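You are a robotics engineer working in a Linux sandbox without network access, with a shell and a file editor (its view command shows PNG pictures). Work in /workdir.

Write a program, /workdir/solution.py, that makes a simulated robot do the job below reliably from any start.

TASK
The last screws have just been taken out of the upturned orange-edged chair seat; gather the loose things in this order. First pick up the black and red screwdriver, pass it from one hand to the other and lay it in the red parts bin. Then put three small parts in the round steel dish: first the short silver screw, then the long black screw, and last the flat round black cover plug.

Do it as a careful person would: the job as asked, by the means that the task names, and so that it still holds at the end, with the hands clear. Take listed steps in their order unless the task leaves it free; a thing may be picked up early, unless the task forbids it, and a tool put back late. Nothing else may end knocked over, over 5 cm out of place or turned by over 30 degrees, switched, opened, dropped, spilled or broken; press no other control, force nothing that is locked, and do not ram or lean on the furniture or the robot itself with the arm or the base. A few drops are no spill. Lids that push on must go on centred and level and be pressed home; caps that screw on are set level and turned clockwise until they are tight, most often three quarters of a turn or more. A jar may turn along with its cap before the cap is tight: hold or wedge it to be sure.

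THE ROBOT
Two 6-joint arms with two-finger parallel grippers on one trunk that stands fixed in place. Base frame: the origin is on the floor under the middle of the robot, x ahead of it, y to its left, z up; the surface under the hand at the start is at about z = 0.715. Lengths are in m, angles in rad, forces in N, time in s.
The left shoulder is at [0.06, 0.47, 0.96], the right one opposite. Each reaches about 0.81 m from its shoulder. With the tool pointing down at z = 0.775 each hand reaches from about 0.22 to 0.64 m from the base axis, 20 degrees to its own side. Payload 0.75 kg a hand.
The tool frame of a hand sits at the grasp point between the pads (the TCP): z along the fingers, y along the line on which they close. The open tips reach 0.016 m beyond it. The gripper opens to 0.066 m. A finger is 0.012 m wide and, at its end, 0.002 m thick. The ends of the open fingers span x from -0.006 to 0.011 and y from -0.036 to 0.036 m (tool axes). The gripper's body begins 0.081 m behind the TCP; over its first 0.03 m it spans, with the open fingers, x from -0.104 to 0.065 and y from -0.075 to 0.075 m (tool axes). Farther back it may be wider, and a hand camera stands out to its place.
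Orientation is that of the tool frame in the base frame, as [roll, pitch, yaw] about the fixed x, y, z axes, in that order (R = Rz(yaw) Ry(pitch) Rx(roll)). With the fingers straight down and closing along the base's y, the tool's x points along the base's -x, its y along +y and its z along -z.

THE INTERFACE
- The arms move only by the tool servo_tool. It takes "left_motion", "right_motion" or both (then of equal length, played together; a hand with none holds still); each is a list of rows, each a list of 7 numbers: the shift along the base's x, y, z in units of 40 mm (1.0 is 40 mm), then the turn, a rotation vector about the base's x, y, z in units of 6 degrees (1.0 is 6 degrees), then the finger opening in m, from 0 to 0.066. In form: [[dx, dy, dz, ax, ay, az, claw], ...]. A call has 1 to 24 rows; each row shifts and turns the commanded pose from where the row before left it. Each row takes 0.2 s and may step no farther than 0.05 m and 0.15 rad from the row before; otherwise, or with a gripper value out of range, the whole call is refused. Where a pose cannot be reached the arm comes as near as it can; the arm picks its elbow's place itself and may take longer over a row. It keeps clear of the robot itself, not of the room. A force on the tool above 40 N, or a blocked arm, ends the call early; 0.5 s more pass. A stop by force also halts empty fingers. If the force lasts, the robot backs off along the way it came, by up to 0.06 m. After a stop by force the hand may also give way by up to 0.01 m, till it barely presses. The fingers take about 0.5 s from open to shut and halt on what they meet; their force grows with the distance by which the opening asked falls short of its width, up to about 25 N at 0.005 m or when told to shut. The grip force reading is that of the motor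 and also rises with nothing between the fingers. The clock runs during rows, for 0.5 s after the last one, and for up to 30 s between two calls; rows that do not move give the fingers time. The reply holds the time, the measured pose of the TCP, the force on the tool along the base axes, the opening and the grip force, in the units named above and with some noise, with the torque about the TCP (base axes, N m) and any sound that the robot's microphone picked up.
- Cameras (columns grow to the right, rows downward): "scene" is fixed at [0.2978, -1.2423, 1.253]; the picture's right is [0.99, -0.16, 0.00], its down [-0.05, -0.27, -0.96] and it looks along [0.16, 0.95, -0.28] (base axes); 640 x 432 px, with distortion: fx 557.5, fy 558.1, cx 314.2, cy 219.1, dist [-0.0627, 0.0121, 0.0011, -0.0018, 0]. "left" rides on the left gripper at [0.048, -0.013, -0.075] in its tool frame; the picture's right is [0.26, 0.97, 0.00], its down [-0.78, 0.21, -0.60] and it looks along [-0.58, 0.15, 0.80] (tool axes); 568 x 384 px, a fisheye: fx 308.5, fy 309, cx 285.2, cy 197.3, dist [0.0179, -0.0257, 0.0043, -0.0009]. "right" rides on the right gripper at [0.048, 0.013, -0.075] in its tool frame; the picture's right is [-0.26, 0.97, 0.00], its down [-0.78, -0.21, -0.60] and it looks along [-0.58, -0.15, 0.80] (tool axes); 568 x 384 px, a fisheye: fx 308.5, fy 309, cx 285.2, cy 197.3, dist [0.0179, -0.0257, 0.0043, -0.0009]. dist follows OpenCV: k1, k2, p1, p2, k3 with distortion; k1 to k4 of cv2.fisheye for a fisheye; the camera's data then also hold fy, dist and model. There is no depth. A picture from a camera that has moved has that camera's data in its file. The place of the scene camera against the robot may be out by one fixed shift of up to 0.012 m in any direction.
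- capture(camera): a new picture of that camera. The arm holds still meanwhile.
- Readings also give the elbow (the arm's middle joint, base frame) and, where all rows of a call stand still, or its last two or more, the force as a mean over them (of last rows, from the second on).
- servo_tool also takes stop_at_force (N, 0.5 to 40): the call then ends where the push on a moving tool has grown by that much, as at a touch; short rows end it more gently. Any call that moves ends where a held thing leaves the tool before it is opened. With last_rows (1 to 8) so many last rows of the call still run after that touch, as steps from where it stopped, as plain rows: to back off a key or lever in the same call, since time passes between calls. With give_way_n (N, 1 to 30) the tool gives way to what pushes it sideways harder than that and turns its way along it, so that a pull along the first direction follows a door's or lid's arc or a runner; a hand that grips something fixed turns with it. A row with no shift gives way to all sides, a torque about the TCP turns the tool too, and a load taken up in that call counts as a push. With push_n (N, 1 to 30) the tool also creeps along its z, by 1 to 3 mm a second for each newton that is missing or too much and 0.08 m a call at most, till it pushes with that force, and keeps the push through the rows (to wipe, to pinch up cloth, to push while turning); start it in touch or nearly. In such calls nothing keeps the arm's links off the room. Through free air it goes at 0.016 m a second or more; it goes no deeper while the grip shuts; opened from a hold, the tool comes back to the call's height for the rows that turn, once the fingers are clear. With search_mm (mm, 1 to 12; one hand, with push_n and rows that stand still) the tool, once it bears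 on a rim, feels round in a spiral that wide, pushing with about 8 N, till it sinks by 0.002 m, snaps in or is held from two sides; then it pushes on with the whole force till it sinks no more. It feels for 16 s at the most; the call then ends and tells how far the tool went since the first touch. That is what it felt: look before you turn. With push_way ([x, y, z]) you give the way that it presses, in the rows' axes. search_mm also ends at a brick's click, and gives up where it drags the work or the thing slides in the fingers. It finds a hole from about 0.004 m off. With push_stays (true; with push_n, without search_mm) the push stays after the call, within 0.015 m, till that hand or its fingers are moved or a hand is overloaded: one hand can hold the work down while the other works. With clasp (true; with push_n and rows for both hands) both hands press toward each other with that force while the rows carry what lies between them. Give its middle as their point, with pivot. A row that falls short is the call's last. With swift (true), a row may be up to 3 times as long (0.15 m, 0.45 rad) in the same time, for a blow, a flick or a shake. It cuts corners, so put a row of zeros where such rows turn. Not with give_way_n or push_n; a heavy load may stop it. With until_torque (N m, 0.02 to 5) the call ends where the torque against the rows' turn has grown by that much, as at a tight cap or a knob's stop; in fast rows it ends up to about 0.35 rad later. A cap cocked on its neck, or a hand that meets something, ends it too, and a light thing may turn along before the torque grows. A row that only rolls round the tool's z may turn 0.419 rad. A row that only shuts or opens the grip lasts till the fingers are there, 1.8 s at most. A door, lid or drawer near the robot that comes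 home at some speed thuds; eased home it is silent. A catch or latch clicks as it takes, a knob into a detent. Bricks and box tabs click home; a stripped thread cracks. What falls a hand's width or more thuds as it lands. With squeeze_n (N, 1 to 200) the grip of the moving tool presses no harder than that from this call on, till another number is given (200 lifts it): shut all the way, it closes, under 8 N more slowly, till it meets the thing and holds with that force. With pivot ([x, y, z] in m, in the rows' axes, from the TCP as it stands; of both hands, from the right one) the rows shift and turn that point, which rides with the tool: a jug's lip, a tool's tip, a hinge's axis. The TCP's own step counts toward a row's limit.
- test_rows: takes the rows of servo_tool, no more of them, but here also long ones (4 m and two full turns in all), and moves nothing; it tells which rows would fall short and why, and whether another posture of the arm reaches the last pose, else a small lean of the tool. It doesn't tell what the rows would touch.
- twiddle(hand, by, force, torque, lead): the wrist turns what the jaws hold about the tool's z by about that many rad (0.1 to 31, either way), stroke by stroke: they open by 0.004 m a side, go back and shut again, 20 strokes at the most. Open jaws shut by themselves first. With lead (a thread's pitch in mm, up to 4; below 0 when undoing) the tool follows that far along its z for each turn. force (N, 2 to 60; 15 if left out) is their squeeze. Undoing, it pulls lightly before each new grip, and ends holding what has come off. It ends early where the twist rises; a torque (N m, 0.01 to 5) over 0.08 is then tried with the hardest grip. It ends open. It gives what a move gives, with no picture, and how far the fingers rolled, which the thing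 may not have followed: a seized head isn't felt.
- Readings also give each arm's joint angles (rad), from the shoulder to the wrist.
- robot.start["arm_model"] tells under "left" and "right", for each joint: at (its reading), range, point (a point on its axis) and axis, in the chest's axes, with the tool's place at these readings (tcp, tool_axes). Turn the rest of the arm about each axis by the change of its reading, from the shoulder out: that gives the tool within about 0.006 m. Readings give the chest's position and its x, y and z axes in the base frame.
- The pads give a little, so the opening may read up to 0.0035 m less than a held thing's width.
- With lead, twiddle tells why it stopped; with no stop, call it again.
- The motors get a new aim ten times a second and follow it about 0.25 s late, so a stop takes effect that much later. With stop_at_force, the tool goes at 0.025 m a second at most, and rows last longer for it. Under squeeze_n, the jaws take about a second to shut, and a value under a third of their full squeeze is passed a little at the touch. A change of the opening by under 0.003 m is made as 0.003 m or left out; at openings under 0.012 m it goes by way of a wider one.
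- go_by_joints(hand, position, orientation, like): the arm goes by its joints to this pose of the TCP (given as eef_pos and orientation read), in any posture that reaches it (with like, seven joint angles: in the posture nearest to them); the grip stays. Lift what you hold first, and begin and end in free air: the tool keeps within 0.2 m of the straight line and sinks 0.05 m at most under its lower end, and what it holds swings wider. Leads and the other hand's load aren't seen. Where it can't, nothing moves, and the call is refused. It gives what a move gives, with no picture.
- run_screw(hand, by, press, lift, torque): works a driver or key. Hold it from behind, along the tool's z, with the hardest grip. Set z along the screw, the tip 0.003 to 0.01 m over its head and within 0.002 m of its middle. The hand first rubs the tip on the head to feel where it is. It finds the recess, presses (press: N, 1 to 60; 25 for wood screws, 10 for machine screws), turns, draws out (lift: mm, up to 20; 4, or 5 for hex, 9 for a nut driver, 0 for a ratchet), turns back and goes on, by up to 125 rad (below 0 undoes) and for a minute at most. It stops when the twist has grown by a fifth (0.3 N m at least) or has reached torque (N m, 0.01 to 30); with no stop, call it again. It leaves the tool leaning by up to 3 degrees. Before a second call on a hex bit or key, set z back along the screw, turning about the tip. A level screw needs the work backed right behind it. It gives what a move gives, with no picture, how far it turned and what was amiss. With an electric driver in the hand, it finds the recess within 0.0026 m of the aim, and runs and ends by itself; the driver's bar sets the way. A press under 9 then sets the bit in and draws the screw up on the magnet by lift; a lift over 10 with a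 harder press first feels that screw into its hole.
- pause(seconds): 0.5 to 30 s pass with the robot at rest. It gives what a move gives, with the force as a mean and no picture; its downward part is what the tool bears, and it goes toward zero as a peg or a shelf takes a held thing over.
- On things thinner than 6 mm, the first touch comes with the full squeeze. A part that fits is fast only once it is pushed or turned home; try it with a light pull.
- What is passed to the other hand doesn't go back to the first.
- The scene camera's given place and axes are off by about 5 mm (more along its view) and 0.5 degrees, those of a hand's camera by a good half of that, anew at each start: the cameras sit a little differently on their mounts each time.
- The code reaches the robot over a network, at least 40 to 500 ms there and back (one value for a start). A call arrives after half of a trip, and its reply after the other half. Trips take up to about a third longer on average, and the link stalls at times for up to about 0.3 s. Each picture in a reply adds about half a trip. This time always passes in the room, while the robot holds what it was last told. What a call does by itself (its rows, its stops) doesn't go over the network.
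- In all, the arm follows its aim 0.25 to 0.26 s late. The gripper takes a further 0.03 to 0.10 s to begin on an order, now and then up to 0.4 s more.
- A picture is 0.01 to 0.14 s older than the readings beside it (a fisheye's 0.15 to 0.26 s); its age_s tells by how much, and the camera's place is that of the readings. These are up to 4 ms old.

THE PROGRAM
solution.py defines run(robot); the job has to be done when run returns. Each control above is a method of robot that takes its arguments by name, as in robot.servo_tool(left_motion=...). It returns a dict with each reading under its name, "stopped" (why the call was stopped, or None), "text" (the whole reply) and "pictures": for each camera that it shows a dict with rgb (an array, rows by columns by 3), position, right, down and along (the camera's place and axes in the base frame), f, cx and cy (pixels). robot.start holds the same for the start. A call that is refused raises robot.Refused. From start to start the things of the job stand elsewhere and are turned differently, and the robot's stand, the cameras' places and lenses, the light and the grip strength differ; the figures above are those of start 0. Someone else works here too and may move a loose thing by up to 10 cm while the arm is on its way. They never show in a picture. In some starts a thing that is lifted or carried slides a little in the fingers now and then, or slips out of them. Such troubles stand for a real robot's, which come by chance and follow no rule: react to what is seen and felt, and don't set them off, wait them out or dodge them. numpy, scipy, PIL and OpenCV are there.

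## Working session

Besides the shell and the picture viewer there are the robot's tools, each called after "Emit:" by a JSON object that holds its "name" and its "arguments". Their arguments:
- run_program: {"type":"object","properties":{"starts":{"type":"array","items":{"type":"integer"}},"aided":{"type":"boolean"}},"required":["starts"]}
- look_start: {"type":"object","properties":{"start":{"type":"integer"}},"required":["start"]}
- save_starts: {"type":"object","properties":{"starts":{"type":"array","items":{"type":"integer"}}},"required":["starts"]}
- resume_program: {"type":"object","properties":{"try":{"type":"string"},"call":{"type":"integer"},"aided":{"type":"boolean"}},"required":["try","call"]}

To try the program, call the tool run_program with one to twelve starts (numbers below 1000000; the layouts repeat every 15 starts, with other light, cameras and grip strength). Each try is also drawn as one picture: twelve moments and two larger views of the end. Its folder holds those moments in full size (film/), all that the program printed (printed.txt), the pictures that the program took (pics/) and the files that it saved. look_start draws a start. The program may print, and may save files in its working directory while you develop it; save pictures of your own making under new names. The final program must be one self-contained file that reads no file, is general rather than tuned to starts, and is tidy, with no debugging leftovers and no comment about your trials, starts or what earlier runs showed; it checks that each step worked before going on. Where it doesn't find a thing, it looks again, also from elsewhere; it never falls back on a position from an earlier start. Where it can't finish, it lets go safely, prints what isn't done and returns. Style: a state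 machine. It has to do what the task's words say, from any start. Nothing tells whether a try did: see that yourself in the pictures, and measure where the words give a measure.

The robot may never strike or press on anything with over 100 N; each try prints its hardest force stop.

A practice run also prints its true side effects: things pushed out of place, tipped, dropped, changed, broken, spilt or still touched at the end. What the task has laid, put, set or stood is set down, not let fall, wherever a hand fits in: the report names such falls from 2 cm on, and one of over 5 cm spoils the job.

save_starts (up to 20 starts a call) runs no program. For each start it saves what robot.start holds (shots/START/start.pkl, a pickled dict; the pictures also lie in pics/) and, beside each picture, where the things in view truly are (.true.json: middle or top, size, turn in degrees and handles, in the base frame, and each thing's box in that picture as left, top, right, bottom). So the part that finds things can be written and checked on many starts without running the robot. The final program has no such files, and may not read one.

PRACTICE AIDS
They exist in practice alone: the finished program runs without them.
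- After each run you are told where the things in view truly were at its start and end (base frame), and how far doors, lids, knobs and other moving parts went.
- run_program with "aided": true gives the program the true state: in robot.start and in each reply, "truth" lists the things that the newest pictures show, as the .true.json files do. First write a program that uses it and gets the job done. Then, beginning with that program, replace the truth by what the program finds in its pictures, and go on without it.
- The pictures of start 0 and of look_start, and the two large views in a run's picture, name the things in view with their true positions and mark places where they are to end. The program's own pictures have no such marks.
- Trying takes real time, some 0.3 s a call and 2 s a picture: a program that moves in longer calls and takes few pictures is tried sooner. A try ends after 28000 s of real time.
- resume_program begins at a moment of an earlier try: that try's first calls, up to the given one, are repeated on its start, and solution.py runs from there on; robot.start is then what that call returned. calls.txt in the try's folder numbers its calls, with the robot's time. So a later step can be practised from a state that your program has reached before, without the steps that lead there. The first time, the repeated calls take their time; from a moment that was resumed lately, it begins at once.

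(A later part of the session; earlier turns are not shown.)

```bash
cd /workdir/dev && cat parts/50_plan*
```

```text
# ---------------------------------------------------------------- planning

def finger_spheres():
    sections = np.array(View.FINGER_SECTIONS)[::-1]
    for z in (0.0145, 0.008, 0.0, -0.01, -0.022, -0.036, -0.05, -0.064, -0.078):
        x0, x1, y0, y1 = (np.interp(z, sections[:, 0], column) for column in sections.T[1:])
        radius = min((y1 - y0) / 2, 0.008)
        for x, y in itertools.product((x0 + radius, x1 - radius), (y0 + radius, min(y1, 0.031) - radius)):
            yield x, y, z, radius + 0.05 * (0.0145 - z)


FINGER_SPHERES = np.array(list(finger_spheres()))
BODY_SPHERES = np.array([(x, y, -0.091, 0.013) for x in (-0.009, 0.008, 0.024) for y in np.linspace(-0.066, 0.066, 8)]
                        + [(0.055, -0.015, -0.084, 0.016), (0.055, 0.015, -0.084, 0.016), (-0.05, 0, -0.135, 0.026),
                           (-0.09, 0, -0.125, 0.038), (0, 0, -0.125, 0.036), (0, 0, -0.17, 0.046)])


def hand_spheres(pose, gap):
    """Balls (x, y, z, radius) that cover the hand."""
    fingers = [finger_points(FINGER_SPHERES[:, :3], side, gap) for side in (-1, 1)]
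    return np.column_stack([pose.out(np.vstack(fingers + [BODY_SPHERES[:, :3]])),
                            np.concatenate([FINGER_SPHERES[:, 3]] * 2 + [BODY_SPHERES[:, 3]])])


def arm_spheres(arm, pose, gap):
    forearm = np.linspace(*arm.elbow_and_wrist(arm.joints_for(pose)), 6)
    return np.vstack([hand_spheres(pose, gap), np.column_stack([forearm, np.full(6, 0.048)])])


def apart(first, second):
    return (cdist(first[:, :3], second[:, :3]) - first[:, 3:] - second[:, 3]).min()


def short(value, wanted):
    """Cost of falling short of a wanted length: 1 for each millimetre."""
    return 1000 * max(wanted - value, 0.0)


def strain(arm, pose):
    """Cost of a pose near or beyond the end of the arm's reach."""
    return 0.1 * short(arm.room(pose), 0.0) + 0.001 * short(arm.room(pose), 0.25)


def cheapest(cost, *ranges, rounds=25):
    """The best values within any of these sets of bounds, and whether they meet all demands."""
    def search(bounds, count):
        return differential_evolution(lambda values: cost(*values), bounds, maxiter=count, popsize=14, atol=0.004,
                                      tol=0, recombination=0.9, polish=False, seed=0)

    if len(ranges) > 2:
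        ranges = sorted(ranges, key=lambda bounds: search(bounds, rounds // 4).fun)[:2]
    result = min((search(bounds, rounds) for bounds in ranges), key=lambda result: result.fun)
    LOG('cheapest',cost.__qualname__,round(result.fun,2),result.x.round(3),result.nfev)  #DBG
    return result.x, result.fun < 3


def grip_on(station, tilt):
    """The screwdriver in the frame of a hand that has it at this distance from the butt."""
    axis = rot_y(tilt)[:, 0]
    return Driver(np.array([0.002, 0.0, 0.004]) - station * axis, axis, 0.0)


def hand_for(held, station, place, heading, rise, roll):
    """The pose of a hand that brings a point of the held screwdriver to a place."""
    down = unit(UP - held.axis * held.axis[2])
    own = np.column_stack([held.axis, [0.0, np.sign(held.axis[0]), 0.0], down])
    return Pose.holding(held.at(station), place, rot_z(heading) @ rot_y(-rise) @ rot_x(np.pi + roll) @ own.T)


def backed(pose, distance):
    return pose.shifted(-distance * pose.R[:, 2])


class Scene:
    """What stands where, and the hand poses that suit it."""

    STAND = np.array([0.175, 0.84])
    PART_GAP, NECK_GAP = 0.038, 0.055

    def __init__(self):
        self.seat = self.bin = self.dish = self.laid = None

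    def clearance(self, spheres):
        points = spheres[:, :3]
        distances = [points[:, 2] - TABLE_Z, length(np.maximum(points[:, ::2] - self.STAND, 0))]
        if self.seat:
            distances.append(np.maximum(self.seat.beyond(points) - 0.008, points[:, 2] - SEAT_Z))
        distances += [thing.distance(points) - 0.004 for thing in (self.bin, self.dish, self.laid) if thing]
        return (np.min(distances, axis=0) - spheres[:, 3]).min()

    def unfit(self, arm, pose, gap, margin=0.0):
        return strain(arm, pose) + short(self.clearance(hand_spheres(pose, gap)), margin)

    def route(self, arm, other, goal, gap):
        """Joint readings that lead to a pose, with the shoulder raised wherever something is in the way."""
        others = arm_spheres(other, other.pose, other.gap)

        def free(joints):
            pose = arm.true_pose(joints)
            spheres = np.vstack([arm_spheres(arm, pose, gap), arm.load_at(pose)])
            return min(self.clearance(spheres), apart(spheres, others))

        path = np.array([arm.joints] + arm.swing_path(arm.joints, arm.joints_for(goal)))
        steps, shoulder = np.arange(len(path)), np.eye(6)[1]
        margins = np.minimum(np.minimum(free(path[0]) + 0.015 * steps, free(path[-1]) + 0.015 * steps[::-1]), 0.04)
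        lifts = np.array([next((lift for lift in np.arange(0, 0.7, 0.02) if free(q - lift * shoulder) >= margin), np.inf)
                          for q, margin in zip(path, margins)])
        if np.isinf(lifts).any():
            raise Trouble(f"the {arm.side} arm has no free way")
        lifts = (lifts - 0.04 * np.maximum(np.abs(steps[:, None] - steps) - 1, 0)).max(1)
        raised = path - np.outer(lifts, shoulder)
        return [q for ends in zip([path[0], *raised], [*raised, path[-1]]) for q in arm.swing_path(*ends, 1.3)]

    def lookout(self, arm, target, distance, slant=0.0, heading=None):
        """A pose from which the camera has the target in plain view, from above or slanted to one side."""
        outward = arm.bearing_to(target)
        sight = rot_y(-0.3)[:, 2]

        def pose(swing, lean, roll):
            return Pose.holding(arm.mount.p + distance * sight, target,
                                rot_z(outward) @ rot_x(roll) @ rot_y(-lean) @ downward(swing, -0.3))

        def cost(swing, lean, roll):
            hand = pose(swing, lean, roll)
            wanted = 0.0 if heading is None else wrap(2 * (heading - outward)) / 2
            return (lean ** 2 + (roll - slant) ** 2 + 0.2 * (swing - wanted) ** 2 + strain(arm, hand)
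                    + short(self.clearance(np.vstack([hand_spheres(hand, OPEN), arm.load_at(hand)])), 0.04))

        values, fine = cheapest(cost, [(-1.3, 1.3), (-0.4, 1.2), (-0.5, 0.5)], rounds=15)
        return pose(*values) if fine else None

    def pinch(self, arm, place, ground, tips, heading=None, slack=0.25, gap=PART_GAP, steepest=0.72):
        """A pose with `place` between the pads and the fingertips `tips` above the ground, or None."""
        outward = arm.bearing_to(place)

        def pose(swing, lean):
            depth = (place[2] - ground - tips - 0.005 * abs(np.sin(lean))) / np.cos(lean)
            return Pose.holding(FINGERTIP - depth * UP, place, downward(outward + swing, lean))

        def cost(swing, lean):
            hand = pose(swing, lean)
            askew = 0.0 if heading is None else abs(wrap(2 * (outward + swing - heading)) / 2)
            return (lean ** 2 + 0.05 * swing ** 2 + 3 * askew ** 2 + 0.03 * short(slack, askew)
                    + self.unfit(arm, hand, gap) + 0.002 * self.unfit(arm, backed(hand, 0.02), gap + 0.02)
                    + self.unfit(arm, backed(hand, 0.07), gap, 0.005))

        values, fine = cheapest(cost, [(-2.6, 2.6), (-steepest, steepest)])
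        return pose(*values) if fine else None

    def dish_pose(self, arm, held, lean, taken):
        """A pose that holds the point `held` of the hand just over a free spot of the dish's floor."""
        def pose(radius, angle, swing, more):
            spot = self.dish.place + radius * rot_z(angle)[:, 0] + (0.002 + 0.006 * abs(more)) * UP
            return Pose.holding(held, spot, downward(arm.bearing_to(spot) + swing, lean + more))

        def cost(radius, angle, swing, more):
            hand = pose(radius, angle, swing, more)
            footprint = hand.out(held + np.outer([-0.01, 0.0, 0.01], [0, 1, 0]))
            room = cdist(footprint[:, :2], taken[:, :2]).min(initial=0.1)
            return (0.05 * short(room, 0.018) + 100 * radius ** 2 + 0.05 * swing ** 2 + more ** 2
                    + self.unfit(arm, hand, 0.034) + self.unfit(arm, hand.shifted(0.05 * UP), 0.034))

        values, fine = cheapest(cost, [(0, 0.027), (-np.pi, np.pi), (-1.5, 1.5), (-0.6, 0.6)])
        return pose(*values) if fine else None

    def relay_pose(self, giver, taker, held, lean, axis, views):
        """A pose in which the giver sets a part down on bare table within the taker's reach."""
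        sheets = [view.sheet((0.4, 0.0), 0.3, 0.003, TABLE_Z) for view in views]
        seen = np.array([sheet.seen & self.seat.surface(view, sheet, 0.0) for view, sheet in zip(views, sheets)])
        wood = (seen & [colours(sheet.rgb).wood for sheet in sheets]).sum(0) > 0.6 * seen.sum(0)
        room = cv2.distanceTransform(wood.astype(np.uint8), cv2.DIST_L2, 5) * sheets[0].pitch

        def pose(x, y, swing, more):
            spot = np.array([x, y, TABLE_Z + 0.001 + 0.006 * abs(more)])
            return Pose.holding(held, spot, downward(giver.bearing_to(spot) + swing, lean + more))

        def cost(x, y, swing, more):
            hand, spot = pose(x, y, swing, more), np.array([[x, y, TABLE_Z]])
            free = min(sample(room, sheets[0].pixel(spot))[0], self.dish.distance(spot)[0] - 0.015)
            return (0.03 * short(free, 0.065) + 0.05 * swing ** 2 + more ** 2 + self.unfit(giver, hand, 0.034)
                    + strain(taker, Pose.holding(FINGERTIP, spot[0], downward(taker.bearing_to(spot[0]), 0.0))))

        values, fine = cheapest(cost, [(0.24, 0.55), (-0.2, 0.1), (-1.0, 1.0), (-0.5, 0.7)], rounds=40)
        if not fine:
            raise Trouble("there is no bare spot that both hands reach")
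        return pose(*values)

    def resting(self, arm, held, ground, taker, avoid):
        """A pose near the present one that lays the screwdriver on the ground, handy for the taker."""
        now = held.carried(arm.pose).at(Driver.STATIONS)

        def pose(x, y, heading, roll):
            return hand_for(held, 0.0, Driver.lying(x, y, heading, ground + 0.003).butt, heading, -Driver.DIP, roll)

        def cost(*values):
            hand = pose(*values)
            spheres = held.carried(hand).spheres()
            points = spheres[:, :3]
            inside = -self.seat.beyond(points).max() if ground == SEAT_Z else np.inf
            return (3 * length(points - now).max() + 3 * values[3] ** 2
                    + 0.02 * short(0.6, length((points[2] - taker.shoulder)[:2]))
                    + 0.05 * short(inside, 0.07) + short(self.clearance(spheres + [0, 0, 0.03, 0]), 0.02)
                    + 0.1 * short(cdist(np.vstack(np.linspace(now, points, 6)), avoid).min(initial=1), 0.04)
                    + self.unfit(arm, hand, 0.05) + strain(arm, backed(hand, 0.05)))

        values, fine = cheapest(cost, [(0.3, 0.7), (-0.4, 0.4), (-1, 2 * np.pi), (-0.3, 0.3)], rounds=50)
        if not fine:
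            raise Trouble("there is no room to put the screwdriver down")
        return pose(*values)

    # For each edge of the bin: where along it the shaft rests, how far off the butt lies and how askew;
    # then how much steeper and higher than at rest the screwdriver is let go, and the hand's roll about it.
    LAYINGS = [[(edge, edge + 0.1), (-along, along), runs, (-0.3, 0.3), (0.02, 0.4), (0.0, 0.02), (-1.2, 1.2)]
               for edge, along, runs in [(0, 0.05, (0.18, 0.196)), (1, 0.05, (0.13, 0.156)),
                                         (2, 0.085, (0.08, 0.12)), (3, 0.085, (0.08, 0.12))]]

    def laying(self, held, edge, along, run, skew, steeper, higher, roll):
        """The screwdriver at rest with its butt on the bin's floor, and the hand's poses over and in the bin."""
        facing, inner, top = Bin.EDGES[int(edge)]
        frame = Pose(at_height(self.bin.place, Bin.FLOOR_Z + Driver.RADII[0]), self.bin.frame.R @ rot_z(facing))
        butt = frame.out([inner, along, 0.0] - run * rot_z(skew)[:, 0])
        heading, rise = bearing(frame.R[:, 0]) + skew, np.arctan2(top - Driver.RADII[0], run)
        hand = hand_for(held, Driver.STATIONS[0], butt + higher * UP, heading, rise + steeper, roll)
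        axis = (rot_z(heading) @ rot_y(-rise))[:, 0]
        over = Pose.holding(hand.into(butt), butt + 0.35 * (frame.p - butt) + 0.14 * UP,
                            turn(0.15 * np.cross(hand.R[:, 2], UP)) @ hand.R)
        return Driver(butt - Driver.STATIONS[0] * axis, axis, 0.0), over, hand

    def laying_cost(self, arm, held, *values):
        rest, over, hand = self.laying(held, *values)
        _, along, run, skew, _, _, roll = values
        driver = held.carried(hand)
        fall, overhang = driver.place[2] - rest.place[2], 0.218 - run / length(rest.axis[:2])
        return (25 * fall + 0.05 * short(0.014, fall) + 0.9 * rest.axis[2] + 5 * overhang + 0.05 * short(run, 0.11) - 0.7
                + 0.7 * skew ** 2 + 7 * along ** 2 + 0.1 * roll ** 2 + 0.1 * short(0.97, driver.axis[2])
                + 0.3 * short((self.bin.distance(driver.at(Driver.STATIONS)) - Driver.RADII)[:6].min(), 0.008)
                + self.unfit(arm, hand, 0.036, 0.001) + self.unfit(arm, backed(hand, 0.04), 0.036)
                + self.unfit(arm, hand.toward(over, 0.3), 0.036) + strain(arm, over))

    def plan_laying(self, arm, held):
        values, fine = cheapest(lambda *values: self.laying_cost(arm, held, *values), *self.LAYINGS, rounds=72)
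        return self.laying(held, *values) if fine else None

    def neck_grip(self, arm):
        """The hold on the handle's neck that sets the screwdriver down best in the bin."""
        def cost(tilt, *values):
            return 0.2 * np.sin(tilt) ** 2 + 0.05 * (tilt > 1.5) + self.laying_cost(arm, grip_on(Driver.NECK, tilt), *values)

        ranges = [[tilts] + bounds for tilts in ((-0.4, 0.7), (np.pi - 0.7, np.pi + 0.4)) for bounds in self.LAYINGS]
        return grip_on(Driver.NECK, cheapest(cost, *ranges, rounds=72)[0][0])

    @staticmethod
    def watching(pose):
        """A pose short of this one from which the camera sees what the fingers are to take."""
        return pose.shifted(pose.R @ [0.03, 0.0, -0.11])

    def meeting(self, giver, held, taker, wanted):
        """Poses of both hands for the handover, low over the seat."""
        def poses(x, y, z, heading, rise, roll, spread):
            return [hand_for(grip, Driver.NECK, np.array([x, y, z]), heading, rise, roll + side * spread / 2)
                    for grip, side in ((held, -1), (wanted, 1))]

        def cost(*values):
            give, take = poses(*values)
            driver, (z, _, rise, _, spread) = held.carried(give), values[2:]
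            between = apart(arm_spheres(giver, give, OPEN), arm_spheres(taker, take, self.NECK_GAP))
            return (4 * (z - SEAT_Z) + rise ** 2 + 0.5 * (abs(spread) - 1.6) ** 2
                    + 0.004 * short(-self.seat.beyond(driver.at(np.array([0.03, 0.16]))).max(), 0.07)
                    + 0.02 * taker.joints_for(take)[5] ** 2 + short(self.clearance(driver.spheres()), 0.035)
                    + self.unfit(giver, give, OPEN, 0.03) + self.unfit(taker, take, self.NECK_GAP, 0.03)
                    + strain(taker, backed(take, -0.02)) + strain(taker, self.watching(take))
                    + 0.01 * short(1.0, abs(taker.joints_for(take) - taker.joints_for(self.watching(take))).max())
                    + strain(giver, backed(give, 0.07)) + short(between, 0.014) + 0.02 * short(between, 0.03))

        values, fine = cheapest(cost, *([(0.3, 0.62), (-0.15, 0.2), (SEAT_Z + 0.05, SEAT_Z + 0.2), (way - 1.2, way + 1.2),
                                         (-0.5, 0.5), (-0.6, 0.6), spreads]
                                        for way, spreads in ((0.0, (1.0, 2.6)), (np.pi, (-2.6, -1.0)))), rounds=60)
        if not fine:
            raise Trouble("the hands cannot meet")
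        LOG('meet','a.joints',giver.joints_for(poses(*values)[0]).round(2),taker.joints_for(poses(*values)[1]).round(2))  #DBG
        return poses(*values)
```

```bash
cd /workdir/dev && cat parts/60_job*
```

```text
# ---------------------------------------------------------------- the job

# Hand, place of the tool, swing off the line from the shoulder and lean, both in degrees.
SURVEY = [("right", (0.36, -0.42, 1.02), 0, -10), ("left", (0.38, 0.33, 1.02), 15, -12),
          ("left", (0.52, 0.25, 0.98), 35, -5), ("left", (0.50, 0.10, 0.96), 10, 8),
          ("left", (0.36, 0.08, 0.96), 55, 0), ("left", (0.36, 0.22, 0.94), -25, 10),
          ("right", (0.52, -0.33, 1.00), -15, -10), ("right", (0.50, -0.14, 0.98), 15, 3),
          ("right", (0.42, 0.02, 0.96), -20, 20), ("right", (0.30, 0.00, 0.94), -35, 0),
          ("right", (0.30, -0.18, 0.96), 15, -15)]
SEARCH_SPOTS = [np.array(spot) for spot in itertools.product((0.28, 0.42, 0.56, 0.7), (-0.36, -0.18, 0.0, 0.18, 0.36))]
MOST_SETBACKS = 7
MOST_SETBACKS = 2  #DBG


class Job:
    """The state machine: each state is a method that does one step, checks it and returns the next state."""

    def __init__(self, robot):
        self.robot, self.scene = robot, Scene()
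        self.left, self.right = self.arms = [Arm(robot, "left"), Arm(robot, "right")]
        self.calibration = None
        self.todo = [Driver, SHORT_SCREW, LONG_SCREW, PLUG]
        self.setbacks = Counter()
        self.passed = False
        self.arm = self.left
        self.leads = {}
        self.found = self.held = None
        self.if_holding, self.if_empty = None, self.survey

    def run(self):
        state = self.survey
        while state:
            LOG('STATE', state.__name__)  #DBG
            try:
                state = state()
            except (Trouble, self.robot.Refused) as trouble:
                print(f"{state.__name__}: {trouble}")
                LOG('TROUBLE',trouble)  #DBG
                self.setbacks[len(self.todo)] += 1
                if state == self.finish:
                    break
                state = self.recover if self.setbacks[len(self.todo)] <= MOST_SETBACKS else self.finish
        print("Not put away: " + ", ".join(thing.name for thing in self.todo) if self.todo else "All put away.")

    # ------------------------------------------------------------ moving and looking

    def other(self, arm):
        return self.right if arm is self.left else self.left

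    def travel(self, arm, pose, opening=None):
        gap = arm.gap if opening is None else opening
        arm.follow(self.scene.route(arm, self.other(arm), pose, max(gap, arm.gap)), opening)
        arm.learn_bias()

    def park(self, arm):
        place = np.array([0.34, arm.shoulder[1], 1.0])
        if length(arm.pose.p - place) > 0.08:
            self.travel(arm, Pose(place, downward(0.0, 0.0)))

    def go(self, arm, pose, opening=None):
        self.park(self.other(arm))
        self.travel(arm, pose, opening)

    def look(self, arm):
        view = View(arm, self.robot.capture(camera=arm.side)["pictures"][arm.side])
        if self.calibration:
            self.calibration.add(view, self.scene.seat)
        return view

    def note_dish(self, views):
        """Takes the dish's place from these views, and tells whether they show it."""
        dishes = [dish for view in views for dish in Dish.sightings(view, self.scene.seat)]
        LOG('dish',dishes[-2:])  #DBG
        self.scene.dish = max(dishes, key=merit, default=self.scene.dish)
        return bool(dishes)

    def note_bin(self, views):
        found = Bin.find(views, self.scene.seat)
        LOG('bin',found and (found.place,np.degrees(bearing(found.frame.R[:,0])),found.score))  #DBG
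        self.scene.bin = found or self.scene.bin
        return bool(found)

    def overview(self):
        return self.robot.capture(camera="scene")["pictures"]["scene"]["rgb"]

    def look_at(self, target, distance, arm=None, **how):
        if arm is None:
            reach = [length((target - arm.shoulder)[:2]) for arm in self.arms]
            arm = self.right if reach[1] < max(reach[0], 0.68) else self.left
        pose = self.scene.lookout(arm, target, distance, **how)
        if pose:
            self.go(arm, pose, None if len(arm.load) else OPEN)
        return self.look(arm)

    def spots_round(self, place):
        """Where to look for a thing: where it was last, if anywhere, and then ever farther round there."""
        spots = SEARCH_SPOTS
        if place is not None:
            spots = [place] + sorted(spots, key=lambda spot: length(spot - place[:2]))
        return [at_height(spot, self.scene.seat.ground(spot)) for spot in spots]

    def seek_bin(self):
        if not any(self.note_bin([self.look_at(spot + 0.06 * UP, 0.33, self.right)])
                   for spot in self.spots_round(self.scene.bin and self.scene.bin.place)):
            raise Trouble("the bin is not in sight")

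    def seek_dish(self):
        if not any(self.note_dish([self.look_at(spot, 0.27, self.right)])
                   for spot in self.spots_round(self.scene.dish and self.scene.dish.place)):
            raise Trouble("the dish is not in sight")

    def shut(self, arm, narrowest, widest):
        arm.set_fingers(0.0, 0.006)
        LOG('gap', arm.side, arm.gap)  #DBG
        if not narrowest <= arm.gap <= widest:
            width = arm.gap
            arm.set_fingers(min(width + 0.03, OPEN))
            raise Trouble(f"the {arm.side} fingers shut to {1000 * width:.0f} mm, which is no proper hold")

    @staticmethod
    def let_go(arm, by):
        arm.load = NO_LOAD
        arm.set_fingers(min(arm.gap + by, OPEN), 0.005)

    def release_at(self, arm, pose, by, retreat=0.06):
        arm.line(pose, step=0.004, free=False)
        LOG('release err',(arm.pose.p-pose.p)*1000)  #DBG
        SNAP(self,'pre-release')  #DBG
        self.let_go(arm, by)
        arm.line(backed(arm.pose, retreat))

    # ------------------------------------------------------------ states

    def survey(self):
        views = []
        for side, place, swing, lean in SURVEY:
            arm, place = getattr(self, side), np.array(place) + 0.01 * self.setbacks[len(self.todo)] * UP
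            self.go(arm, Pose(place, downward(arm.bearing_to(place) + np.radians(swing), np.radians(lean))), OPEN)
            views.append(self.look(arm))
        for arm in self.arms:
            fit_mount(arm, [view for view in views if view.arm is arm])
        for view in views:
            view.refresh()
        calibration = Calibration(self.arms, views, Seat(views))
        self.scene.seat, self.calibration = Seat(views), calibration
        self.note_dish(views)
        self.note_bin(views)
        for thing in self.todo:
            sightings = [found for view in views for found in thing.sightings(view, self.scene.seat)]
            if sightings:
                self.leads[thing] = max(sightings, key=merit).place
        self.if_empty = self.find_containers
        return self.find_containers

    def find_containers(self):
        if not self.scene.dish:
            self.seek_dish()
        if not self.scene.bin:
            self.seek_bin()
        return self.find_driver

    def find_driver(self):
        for spot in self.spots_round(self.leads.get(Driver)):
            sightings = Driver.sightings(self.look_at(spot, 0.32), self.scene.seat)
            if sightings:
                self.found = max(sightings, key=merit)
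                self.leads[Driver] = self.found.place
                return self.pick_driver
        raise Trouble("the screwdriver is not in sight")

    def driver_pinch(self, arm, station, steepest):
        place, ground = self.found.at(station), self.scene.seat.ground(self.found.at(Driver.BALANCE))
        return self.scene.pinch(arm, place, ground, 0.0025, bearing(self.found.axis), 0.03, 0.06, steepest)

    def grip_driver(self, arm, pose, narrowest):
        self.arm = arm
        self.go(arm, backed(pose, 0.07), 0.06)
        view = self.look(arm)
        LOG('still there',self.found.likeness(view, Driver.evidence(view)))  #DBG
        if self.found.likeness(view, Driver.evidence(view)).max() < 0.35:
            raise Trouble("the screwdriver is no longer where it was")
        arm.approach(pose)
        self.shut(arm, narrowest, 0.036)
        self.held = self.found.between_fingers(arm.pose)

    def pick_driver(self):
        """The left hand takes the handle by its belly, which leaves the neck for the right one."""
        arm = self.right if self.passed else self.left
        pose = self.driver_pinch(arm, Driver.NECK if self.passed else Driver.BELLY, 0.5)
        if not pose:
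            return self.draw_driver
        self.grip_driver(arm, pose, 0.015)
        arm.load, self.if_holding = self.held.spheres(), self.lay_driver if self.passed else self.hand_over
        arm.line(backed(pose, 0.02).shifted(0.03 * UP))
        return self.if_holding

    def part_places(self):
        return np.reshape([place for thing, place in self.leads.items() if thing is not Driver], (-1, 3))

    def draw_driver(self):
        """Slides a screwdriver that lies too far off for a good hold nearer to the hand."""
        arms = [self.right] if self.passed else self.arms
        for station, arm in itertools.product((Driver.NECK, 0.025, 0.17, 0.21), arms):
            pose = self.driver_pinch(arm, station, 0.85)
            if pose:
                self.grip_driver(arm, pose, 0.001)
                ground = self.scene.seat.ground(self.found.at(Driver.BALANCE))
                goal = self.scene.resting(arm, self.held, ground, arms[0], self.part_places())
                arm.line(pose.shifted(0.008 * UP), free=False)
                arm.line(goal.shifted(0.005 * UP), free=False)
                self.leads[Driver] = self.held.carried(goal).place
                self.release_at(arm, goal, 0.025)
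                return self.find_driver
        raise Trouble("the screwdriver is out of reach")

    def hand_over(self):
        scene, giver, taker = self.scene, self.left, self.right
        wanted = scene.neck_grip(taker)
        give, take = scene.meeting(giver, self.held, taker, wanted)
        self.go(giver, give)
        giver.settle(give, 0.005)
        self.travel(taker, scene.watching(take), OPEN)
        driver = self.held.carried(giver.pose).seen_again(self.look(taker), giver.pose.R[:, 1])
        if not driver:
            raise Trouble("the right camera does not see the screwdriver in the left hand")
        axes = turn(np.cross(take.R @ wanted.axis, driver.axis)) @ take.R
        taker.approach(Pose.holding(wanted.at(Driver.NECK), driver.at(Driver.NECK), axes), scene.NECK_GAP)
        SNAP(self,'pre-take')  #DBG
        self.shut(taker, 0.015, 0.036)
        self.held = driver.between_fingers(taker.pose)
        self.arm, self.passed, self.if_holding, taker.load = taker, True, self.lay_driver, self.held.spheres()
        self.let_go(giver, 0.04)
        giver.line(backed(giver.pose, 0.07))
        SNAP(self,'taken')  #DBG
        return self.lay_driver

    def lay_driver(self):
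        scene, arm = self.scene, self.arm
        self.seek_bin()
        before, plan = self.overview(), scene.plan_laying(arm, self.held)
        if not plan:
            raise Trouble("the hand cannot get the screwdriver down into the bin")
        rest, over, pose = plan
        self.leads[Driver], self.if_empty = rest.place, self.check_driver
        self.go(arm, over)
        arm.line(over)
        if Bin.has_moved(before, self.overview()):
            raise Trouble("the bin is no longer where it was")
        arm.line(pose.toward(over, 0.25))
        LOG('rest',rest.place,np.degrees([bearing(rest.axis),np.arcsin(rest.axis[2])]))  #DBG
        self.release_at(arm, pose, 0.016, 0.09)
        scene.laid = rest
        return self.check_driver

    def check_driver(self):
        for slant in (0.0, 0.35, -0.35):
            view = self.look_at(self.scene.bin.place + 0.06 * UP, 0.3, self.right, slant=slant)
            SNAP(self,'laid')  #DBG
            if self.note_bin([view]) and self.scene.bin.holds_handle(view):
                return self.next_thing()
        self.scene.laid, self.if_empty = None, self.find_driver
        raise Trouble("the screwdriver is not in the bin")

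    def next_thing(self):
        self.todo.pop(0)
        self.if_empty = self.find_part
        return self.find_part if self.todo else self.finish

    def sight_part(self, view, near=None):
        """The sightings of the part in hand outside the dish, best first."""
        sightings = [found for found in self.todo[0].sightings(view, self.scene.seat)
                     if length((found.place - self.scene.dish.place)[:2]) > Dish.RIM]
        if near:
            sightings = [found.joined(near) for found in sightings]
        LOG('sight',[(f.place.round(4),f.axis.round(2),round(f.score,2)) for f in sightings if f.score>0.5])  #DBG
        return sorted((found for found in sightings if found.score > 0.8), key=merit, reverse=True)

    def find_part(self):
        for spot in self.spots_round(self.leads.get(self.todo[0])):
            for first in self.sight_part(self.look_at(spot, 0.27, slant=-0.15))[:2]:
                for self.found in self.sight_part(self.look_at(first.place, 0.21, slant=0.2), first)[:1]:
                    self.leads[self.todo[0]] = self.found.place
                    return self.pick_part
        raise Trouble(f"the {self.todo[0].name} is not in sight")

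    def part_pinch(self, arm, place, axis, ground):
        return self.scene.pinch(arm, place, ground, max(place[2] - ground - 0.009, 0.002),
                                None if abs(axis[2]) > 0.9 else bearing(axis))

    def pick_part(self):
        part, found = self.todo[0], self.found
        for arm in (self.right, self.left):
            pose = self.part_pinch(arm, found.place, found.axis, found.ground)
            if pose:
                break
        else:
            raise Trouble(f"the {part.name} is out of reach")
        self.arm = arm
        self.go(arm, backed(pose, 0.07), Scene.PART_GAP)
        posture = found.scores.argmax()
        shifts = [seen.places[posture] - found.place for seen in part.sightings(self.look(arm), self.scene.seat)]
        shift = min(shifts, key=length, default=np.zeros(3))
        LOG('shift',shift*1000,len(shifts))  #DBG
        pose = pose.shifted(shift * (length(shift) < 0.006))
        arm.approach(pose)
        SNAP(self,'pre-pinch')  #DBG
        self.shut(arm, 1.2 * part.shank, max(2 * part.head, part.long) + 0.002)
        foot = arm.pose.into(at_height(found.place + shift, found.ground)) * [1, 0, 1]
        self.held = foot, np.arcsin(-pose.R[2, 0]), found.axis @ pose.R
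        arm.load, self.if_holding = np.array([[*foot - 0.008 * UP, 0.012]]), self.lay_part if arm is self.right else self.bring_nearer
        arm.line(backed(pose, 0.03).shifted(0.025 * UP))
        SNAP(self,'lifted')  #DBG
        return self.if_holding

    def set_down(self, pose):
        arm = self.arm
        arm.line(pose.shifted(0.02 * UP))
        arm.line(pose.shifted(0.008 * UP), step=0.004)
        self.leads[self.todo[0]] = pose.out(self.held[0])
        self.release_at(arm, pose, 0.014)

    def bring_nearer(self):
        """The left hand cannot reach the dish, so it sets the part down where the right one can."""
        pose = self.scene.relay_pose(self.left, self.right, *self.held, self.calibration.views)
        self.go(self.left, pose.shifted(0.05 * UP))
        self.set_down(pose)
        return self.find_part

    def lay_part(self):
        scene, arm = self.scene, self.arm
        self.seek_dish()
        pose = scene.dish_pose(arm, *self.held[:2], np.zeros((0, 3)))
        self.go(arm, pose.shifted(0.06 * UP))
        self.note_dish([self.look(arm)])
        pose = scene.dish_pose(arm, *self.held[:2], np.zeros((0, 3)))
        self.go(arm, pose.shifted(0.05 * UP))
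        self.set_down(pose)
        return self.check_part

    def check_part(self):
        view = self.look_at(self.scene.dish.place, 0.25, self.right)
        return self.next_thing()

    def recover(self):
        """Gets the hands into free air and takes the job up again where it stands."""
        reply = self.robot.pause(seconds=0.5)
        for arm in (self.other(self.arm), self.arm):
            arm.read(reply)
            if arm.opening == 0 and (arm.gap < 0.001 or not len(arm.load)):
                self.let_go(arm, 0.02)
            if arm.pose.p[2] < SEAT_Z + 0.14 or arm.joints[2] < 0.75:
                if not len(arm.load):
                    with suppress(Trouble):
                        arm.line(backed(arm.pose, 0.05))
                arm.withdraw()
        return self.if_holding if len(self.arm.load) else self.if_empty

    def finish(self):
        for arm in (self.arm, self.other(self.arm)):
            self.park(arm)


def merit(sighting):
    return sighting.score


def run(robot):
    Job(robot).run()
```

```bash
cd /workdir/dev && cat parts/25_seat* parts/30_calib* dbg.py lg.sh pics.py load.py ed.py gaps.py t15.py
```

```text
# ---------------------------------------------------------------- the seat

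class Seat:
    """The seat as an upright prism, from the outline of its orange edge."""

    def __init__(self, views):
        sheets = [view.sheet((0.75, 0.1), 0.56, 0.004, SEAT_Z, coarsest=0.012) for view in views]
        share = Colours(*np.sum([np.array(colours(sheet.rgb)) & sheet.seen for sheet in sheets], axis=0)
                        / np.maximum(np.sum([sheet.seen for sheet in sheets], axis=0), 1))
        fabric = largest_patch(morph(morph(share.dark > 0.6, cv2.MORPH_CLOSE, 1), cv2.MORPH_OPEN, 5))
        near = cv2.distanceTransform((~fabric).astype(np.uint8), cv2.DIST_L2, 3) * sheets[0].pitch
        edge = (share.orange > 0.3) & (share.wood < 0.2) & (near < 0.1)
        if fabric.sum() < 3000 or edge.sum() < 50:
            raise Trouble("the seat is not in sight")
        hull = cv2.convexHull(cv2.findNonZero((edge | (near < 0.02)).astype(np.uint8)))
        self.outline = sheets[0].place(hull[:, 0])[:, :2]
        self.middle = (self.outline.min(0) + self.outline.max(0)) / 2
        self.normals = np.array([rot_z(a)[:2, 0] for a in np.linspace(0, 2 * np.pi, 32, endpoint=False)])
        self.extents = (self.outline @ self.normals.T).max(0)

    def beyond(self, points):
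        """How far points lie outside the outline, seen from above."""
        return (points[..., :2] @ self.normals.T - self.extents).max(-1)

    def ground(self, point):
        return SEAT_Z if self.beyond(point) < 0 else TABLE_Z

    def surface(self, view, sheet, margin=0.03):
        """The part of a sheet that shows the seat's fabric or the bare table, whichever it is drawn on."""
        if sheet.z >= SEAT_Z:
            free = sheet.inside(self.outline)
        else:
            shadow = np.vstack([self.outline, view.slide_to(at_height(self.outline, SEAT_Z), sheet.z)[:, :2]])
            free = ~sheet.inside(cv2.convexHull(shadow.astype(np.float32))[:, 0])
        return cv2.distanceTransform(free.astype(np.uint8), cv2.DIST_L2, 3) * sheet.pitch > margin


# ---------------------------------------------------------------- calibration

FINGER_EDGES = [((0.0170, 0.0219, -0.030), (0.0078, 0.0023, 0.0157), 14),
                ((0.0078, 0.0, 0.0157), (-0.0020, 0.0, 0.0157), 8),
                ((-0.0020, 0.0, 0.0157), (-0.0221, 0.0056, -0.040), 14)]


def fit_mount(arm, views):
    """Finds where the camera sits on the hand from the outline of the open fingers."""
    image = cv2.GaussianBlur(np.mean([view.rgb.max(-1) for view in views], axis=0), (0, 0), 0.8)
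    points, ahead = [], []
    for side, (start, end, count) in itertools.product((-1, 1), FINGER_EDGES):
        start, end = finger_points([start, end], side, OPEN)
        points.append(start + (end - start) * np.linspace(0.12, 0.88, count)[:, None])
        ahead.append(points[-1] - 0.01 * side * (end - start))
    points, ahead = np.vstack(points), np.vstack(ahead)

    def outline(step):
        mount = arm.stated_mount.nudged(step)
        pixels = views[0].lens(mount.into(points))
        return pixels, unit(views[0].lens(mount.into(ahead)) - pixels)[:, ::-1] * [1, -1]

    def contrast(step):
        pixels, outward = outline(step)
        ratio = (sample(image, pixels + 4 * outward) + 8) / (sample(image, pixels - 4 * outward) + 8)
        return np.clip(np.log(ratio), -0.6, 0.6).sum()

    shifts = np.arange(-0.009, 0.0091, 0.0015)
    step = max((np.r_[shift, 0, 0, 0] for shift in itertools.product(shifts, repeat=3)), key=contrast)
    for reach in (6, 3):
        pixels, outward = outline(step)
        across = pixels + np.arange(-reach, reach + 0.1, 0.25)[:, None, None] * outward
        rise = sample(image, across + outward) - sample(image, across - outward)
        edge = across[rise.argmax(0), np.arange(len(pixels))]
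        step = least_squares(
            lambda s: np.r_[((outline(s)[0] - edge) * outward).sum(1), s[:3] / 0.02, s[3:] / 0.01],
            step, loss="cauchy", x_scale=0.003).x
    arm.mount = arm.stated_mount.nudged(step)


class Calibration:
    """Learns the errors of both arms from patches of the seat and the table that several views share."""

    NUDGE_SPREAD = np.r_[[0.0006] * 3, [0.0025] * 3]
    PATCH = 18

    def __init__(self, arms, views, seat):
        self.arms, self.views = arms, list(views)
        for pitch, slack, tolerances in ((0.0018, 0.08, (40, 20, 10, 5, 3, 2)), (0.0015, 0.03, (10, 5, 2, 1)),
                                         (0.0011, 0.008, (3, 1, 1))):
            self.matches = []
            for view in views:
                self.describe(view, seat, pitch)
            for pair in itertools.combinations(range(len(views)), 2):
                self.match(pair, slack)
            self.solve(tolerances)

    def add(self, view, seat):
        """Ties a new view to the ones taken before."""
        self.describe(view, seat, 0.0011)
        nearest = np.argsort([length(other.camera.p - view.camera.p) for other in self.views])
        self.views.append(view)
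        for other in [*nearest[:5], *nearest[5:20:3]]:
            self.match((len(self.views) - 1, other), 0.008)
        self.solve((3, 1, 1))

    @staticmethod
    def describe(view, seat, pitch):
        """Keeps the fine pattern of each plane, as drawn with the present idea of the camera's pose."""
        for z in (SEAT_Z, TABLE_Z):
            sheet = view.sheet(np.round(view.target(z) / pitch) * pitch, pitch * 240, pitch, z, coarsest=2.4 * pitch)
            flat = morph(morph(colours(sheet.rgb).wood, cv2.MORPH_OPEN, 0.015 / pitch), cv2.MORPH_CLOSE, 2)
            mask = sheet.seen & (flat == (z == TABLE_Z)) & seat.surface(view, sheet)
            weight, light = mask.astype(np.float32), tints(sheet.rgb)[0]
            mean, share = (cv2.GaussianBlur(image, (0, 0), 5) for image in (light * weight, weight))
            pattern = np.tanh((light - mean / (share + 1e-6)) / 0.08) * weight
            view.patterns[z] = sheet._replace(rgb=pattern, seen=mask), view.camera

    def match(self, pair, slack):
        half = self.PATCH
        for z in (SEAT_Z, TABLE_Z):
            (first, camera_a), (second, camera_b) = (self.views[k].patterns[z] for k in pair)
            shift = np.c_[np.eye(2), np.round(first.pixel(second.corner))]
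            other, seen = (cv2.warpAffine(image.astype(np.float32), shift, image.shape) for image in second[:2])
            shared = cv2.blur(seen * first.seen, (2 * half, 2 * half), borderType=cv2.BORDER_CONSTANT) > 0.85
            spots = np.argwhere(shared[::half + 6, ::half + 6])[:, ::-1] * (half + 6.0)
            reach = int(slack / first.pitch)
            for spot in spots[::len(spots) // 60 + 1]:
                scores = cv2.matchTemplate(cv2.getRectSubPix(other, (2 * (half + reach) + 1,) * 2, tuple(spot)),
                                           cv2.getRectSubPix(first.rgb, (2 * half + 1,) * 2, tuple(spot)),
                                           cv2.TM_CCOEFF_NORMED)
                _, best, _, (column, row) = cv2.minMaxLoc(scores)
                if not (0.4 < best < 0.999 and 0 < row < 2 * reach and 0 < column < 2 * reach):
                    continue
                peak = scores[row - 1:row + 2, column - 1:column + 2]
                slope = np.array([peak[1, 2] - peak[1, 0], peak[2, 1] - peak[0, 1]]) / 2
                mixed = (peak[0, 2] + peak[2, 0] - peak[0, 0] - peak[2, 2]) / 4
                bend = np.array([[3 * best - peak[1].sum(), mixed], [mixed, 3 * best - peak[:, 1].sum()]])
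                if np.linalg.eigvalsh(bend)[0] < 0.001:
                    continue
                found = spot + [column - reach, row - reach] + np.linalg.solve(bend, slope)
                sureness = np.linalg.cholesky(bend).T * 6 * best / np.sqrt(1.2 - best) / first.pitch
                self.matches.append((pair, (camera_a.into(first.place(spot)), camera_b.into(first.place(found))),
                                     z, sureness))

    def solve(self, tolerances):
        """One robust Gauss-Newton step for each tolerance."""
        if len(self.matches) < 30:
            raise Trouble("the views have too little in common")
        pairs, rays, heights, sureness = map(np.array, zip(*self.matches))
        size = len(Arm.ERROR_SPREAD)
        spread = np.r_[np.tile(Arm.ERROR_SPREAD, 2), np.tile(self.NUDGE_SPREAD, len(self.views))]
        columns = np.array([np.r_[size * self.arms.index(view.arm) + np.arange(size),
                                  2 * size + 6 * k + np.arange(6)] for k, view in enumerate(self.views)])

        def marks(values, misses=0.0):
            """Where each view puts its patches; the misses grow with nearness, so that shrinking gains nothing."""
            cameras = [view.camera_at(*np.split(own, [size])) for view, own in zip(self.views, values)]
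            places, axes = (np.array(part)[pairs] for part in zip(*cameras))
            sight = np.einsum("nkij,nkj->nki", axes, rays)
            stretch = np.abs((heights[:, None] - places[..., 2]) / sight[..., 2])
            spots = (places + sight * stretch[..., None])[..., :2]
            return np.einsum("nij,nkj->nik", sureness, spots) * [1, -1] - misses * np.log(stretch)[:, None] / 2

        for tolerance in tolerances:
            values = np.concatenate([arm.error for arm in self.arms] + [view.nudge for view in self.views])
            misses = marks(values[columns]).sum(2, keepdims=True)
            weights = 1 / (1 + (misses ** 2).sum((1, 2)) / (3 * tolerance) ** 2)
            slopes = np.stack([marks(values[columns] + probe, misses) for probe in 1e-5 * np.eye(size + 6)],
                              axis=-1) - marks(values[columns], misses)[..., None]
            slopes = csr_matrix(((slopes * weights[:, None, None, None]).ravel() / 1e-5,
                                 np.repeat(columns[pairs], 2, axis=0).ravel(),
                                 np.arange(2 * len(pairs) + 1) * 2 * (size + 6)), (2 * len(pairs), len(values)))
            values -= np.linalg.solve((slopes.T @ slopes).toarray() + np.diag(spread ** -2.0),
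                                      slopes.T @ (misses[..., 0] * weights[:, None]).ravel() + values / spread ** 2)
            for k, arm in enumerate(self.arms):
                arm.error = values[size * k:size * (k + 1)]
            for view, own in zip(self.views, columns):
                view.nudge = values[own[size:]]
                view.refresh()
        self.dbg=(pairs,heights,length(misses[...,0]))  #DBG


import pickle as _pk, time as _tm, traceback as _tb
np.set_printoptions(precision=4, suppress=True, linewidth=200)
_F = {}
def LOG(*a):
    if 'f' not in _F: _F['f'] = open('log.txt', 'w')
    print(f"[{_F.get('n',0)} {_F.get('t',0):.0f}]", *a, file=_F['f'], flush=True)
def SNAP(job, tag):
    if not SNAPS: return
    r = job.robot.capture(camera='scene')
    name = {'screwdriver': 'cross-head screwdriver', 'short silver screw': 'short screw', 'long black screw': 'long screw', 'cover plug': 'cover plug'}[job.todo[0].name]
    T = [(t['centre'], t['yaw'], t['tilt'], t['foot_top_z']) for t in r.get('truth', []) if t['name'] == name]
    ex = ''
    if isinstance(job.held, Driver):
        d = job.held.carried(job.arm.pose); ex = (d.place, round(np.degrees(bearing(d.axis))), round(np.degrees(np.arcsin(d.axis[2]))))
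    LOG('SNAP', tag, 'tcp', job.arm.pose.p, 'gap', job.arm.gap, 'true', T, 'believed', ex)
class _Spy:
    def __init__(s, robot): s.r, s.start, s.Refused = robot, robot.start, robot.Refused
    def __getattr__(s, k):
        def call(**kw):
            r = getattr(s.r, k)(**kw); _F['n'] = _F.get('n', 0) + 1; _F['t'] = r.get('time', _F.get('t', 0))
            if k == 'servo_tool':
                side = 'left' if 'left_motion' in kw else 'right'
                extra = [l for l in r['text'].split('\n') if l and not l.startswith(('left_', 'right_', 'time', 'chest'))]
                _F.setdefault('calls', []).append((_F['n'], side, kw, {a: b for a, b in r.items() if a not in ('pictures',)}))
                if r['stopped'] or any(w in ' '.join(extra) for w in ('reach', 'ound', 'thud')): LOG('!!', r['stopped'], extra, r[side + '_contact_force'])
            return r
        return call
def run(robot):
    _F.clear()
    job = Job(_Spy(robot)); t = _tm.process_time()
    try: job.run()
    except SystemExit: pass
    except Exception: LOG(_tb.format_exc()); print(_tb.format_exc()[-600:])
    LOG('END cpu', round(_tm.process_time() - t), [(a.error * 1000).round(1) for a in job.arms])
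    views = job.calibration.views if job.calibration else []
    _pk.dump(dict(start=robot.start, calls=_F.get('calls'), arms={a.side: (a.error, tuple(a.mount)) for a in job.arms},
                  views=[(v.arm.side, {k: (tuple(x) if k == 'camera' else x) for k, x in v.__dict__.items() if k not in ('arm', 'patterns')}) for v in views]), open('dump.pkl', 'wb'))
#!/bin/bash
# lg.sh run from-pattern
sed 's/Scene.//; s/.<locals>.cost//; s/.<locals>.<lambda>//; s/array//g; s/np.float[0-9]*//g; s/  */ /g' /workdir/runs/$1/log.txt | sed -n "/${2:-STATE}/,\$p" | grep -v "${3:-lookout}" | cut -c1-220
import sys,glob; sys.path.insert(0,'/workdir/dev')
from util import *
ims=[];lab=[]
for a in sys.argv[1:]:
    d,sl=a.split('@'); fs=sorted(glob.glob(f'/workdir/runs/{d}/pics/*.png'))
    for q in sl.split(','):
        for f in (eval(f'fs[{q}]') if ':' in q else [fs[int(q)]]): ims.append(np.array(Image.open(f).convert('RGB'))); lab.append(d+' '+str(fs.index(f))+' '+f.split('/')[-1])
montage(ims,3,'/workdir/dev/m.png',lab)
import sys,glob,pickle,types,time
sys.path.insert(0,'/workdir/dev')
from util import montage
import numpy as np, cv2
np.set_printoptions(precision=4,suppress=True,linewidth=200)
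def build(upto='99'):
    src=''.join(open(f).read() for f in sorted(glob.glob('/workdir/dev/parts/*.py')) if f.split('/')[-1][:2]<=upto)
    open('/workdir/dev/built.py','w').write(src)
    return src
build()
import built as S
class Fake:
    def __init__(s,start): s.start=start
def load(path):
    start,log=pickle.load(open(path,'rb'))
    rb=Fake(start); arms={k:S.Arm(rb,k) for k in ('left','right')}
    views=[]
    for tag,side,gap,pic,T in log:
        arms[side].gap=gap; v=S.View(arms[side],pic); v.tag=tag; v.T=T; views.append(v)
    return start,arms,views
def run_views(run):
    d=pickle.load(open(f'/workdir/runs/{run}/dump.pkl','rb')); rb=Fake(d['start']); arms={k:S.Arm(rb,k) for k in ('left','right')}
    for k,(e,m) in d['arms'].items(): arms[k].error=e; arms[k].mount=S.Pose(*m)
    views=[]
    for side,dd in d['views']:
        v=S.View.__new__(S.View); v.__dict__.update(dd); v.camera=S.Pose(*dd['camera']); v.arm=arms[side]; v.patterns={}; views.append(v)
    return arms,views,S.Seat(views[:11])
import glob
def sub(n,*pairs):
    p=glob.glob(f'/workdir/dev/parts/{n}*.py')[0]; s=open(p).read()
    for a,b in zip(pairs[::2],pairs[1::2]):
        assert s.count(a)>=1,('missing',a)
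        s=s.replace(a,b)
    open(p,'w').write(s)
def between(n,a,b,new):
    p=glob.glob(f'/workdir/dev/parts/{n}*.py')[0]; s=open(p).read()
    i=s.index(a); j=s.index(b,i+1) if b else len(s)
    open(p,'w').write(s[:i]+new+s[j:])
import pickle,sys,itertools
for run in sys.argv[1:]:
    d=pickle.load(open(f'/workdir/runs/{run}/dump.pkl','rb')); o=[]
    for sd in ('left','right'):
      for k,g in itertools.groupby([c for c in d['calls'] if c[1]==sd],key=lambda c:c[2][c[1]+'_motion'][-1][6]==0):
        if k:
            g=list(g); t0=g[0][3]['time']
            o.append((g[0][0],f"{sd[0]}{g[0][0]}: "+' '.join(f"{1000*v:.1f}@{next(x)[3]['time']-t0:.0f}" for v,x in itertools.groupby(g,key=lambda c:c[3][sd+'_finger_gap']))+f" end {g[-1][3]['time']-t0:.0f}s"))
    print(run,' | '.join(x for _,x in sorted(o)))
from load import *
# t15.py PART run@slice ...
part=getattr(S,sys.argv[1]); ims=[];lab=[]
for a in sys.argv[2:]:
    run,sl=a.split('@'); arms,views,seat=run_views(run)
    for v in eval(f'views[{sl}]'):
        S.DBG.clear(); part.sightings(v,seat)
        for s,w,e,mean in S.DBG:
            if s.score<0.55: continue
            ims.append(cv2.resize(np.hstack([w,np.dstack([e*255]*3).astype(np.uint8)]),None,fx=2,fy=2)); lab.append('%s %d s%.2f p%d'%(run[-7:],views.index(v),s.score,s.scores.argmax())+'\n'+str(s.place.round(3))+'\n'+str(mean.round(2)))
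montage(ims,5,'m.png',lab)
```

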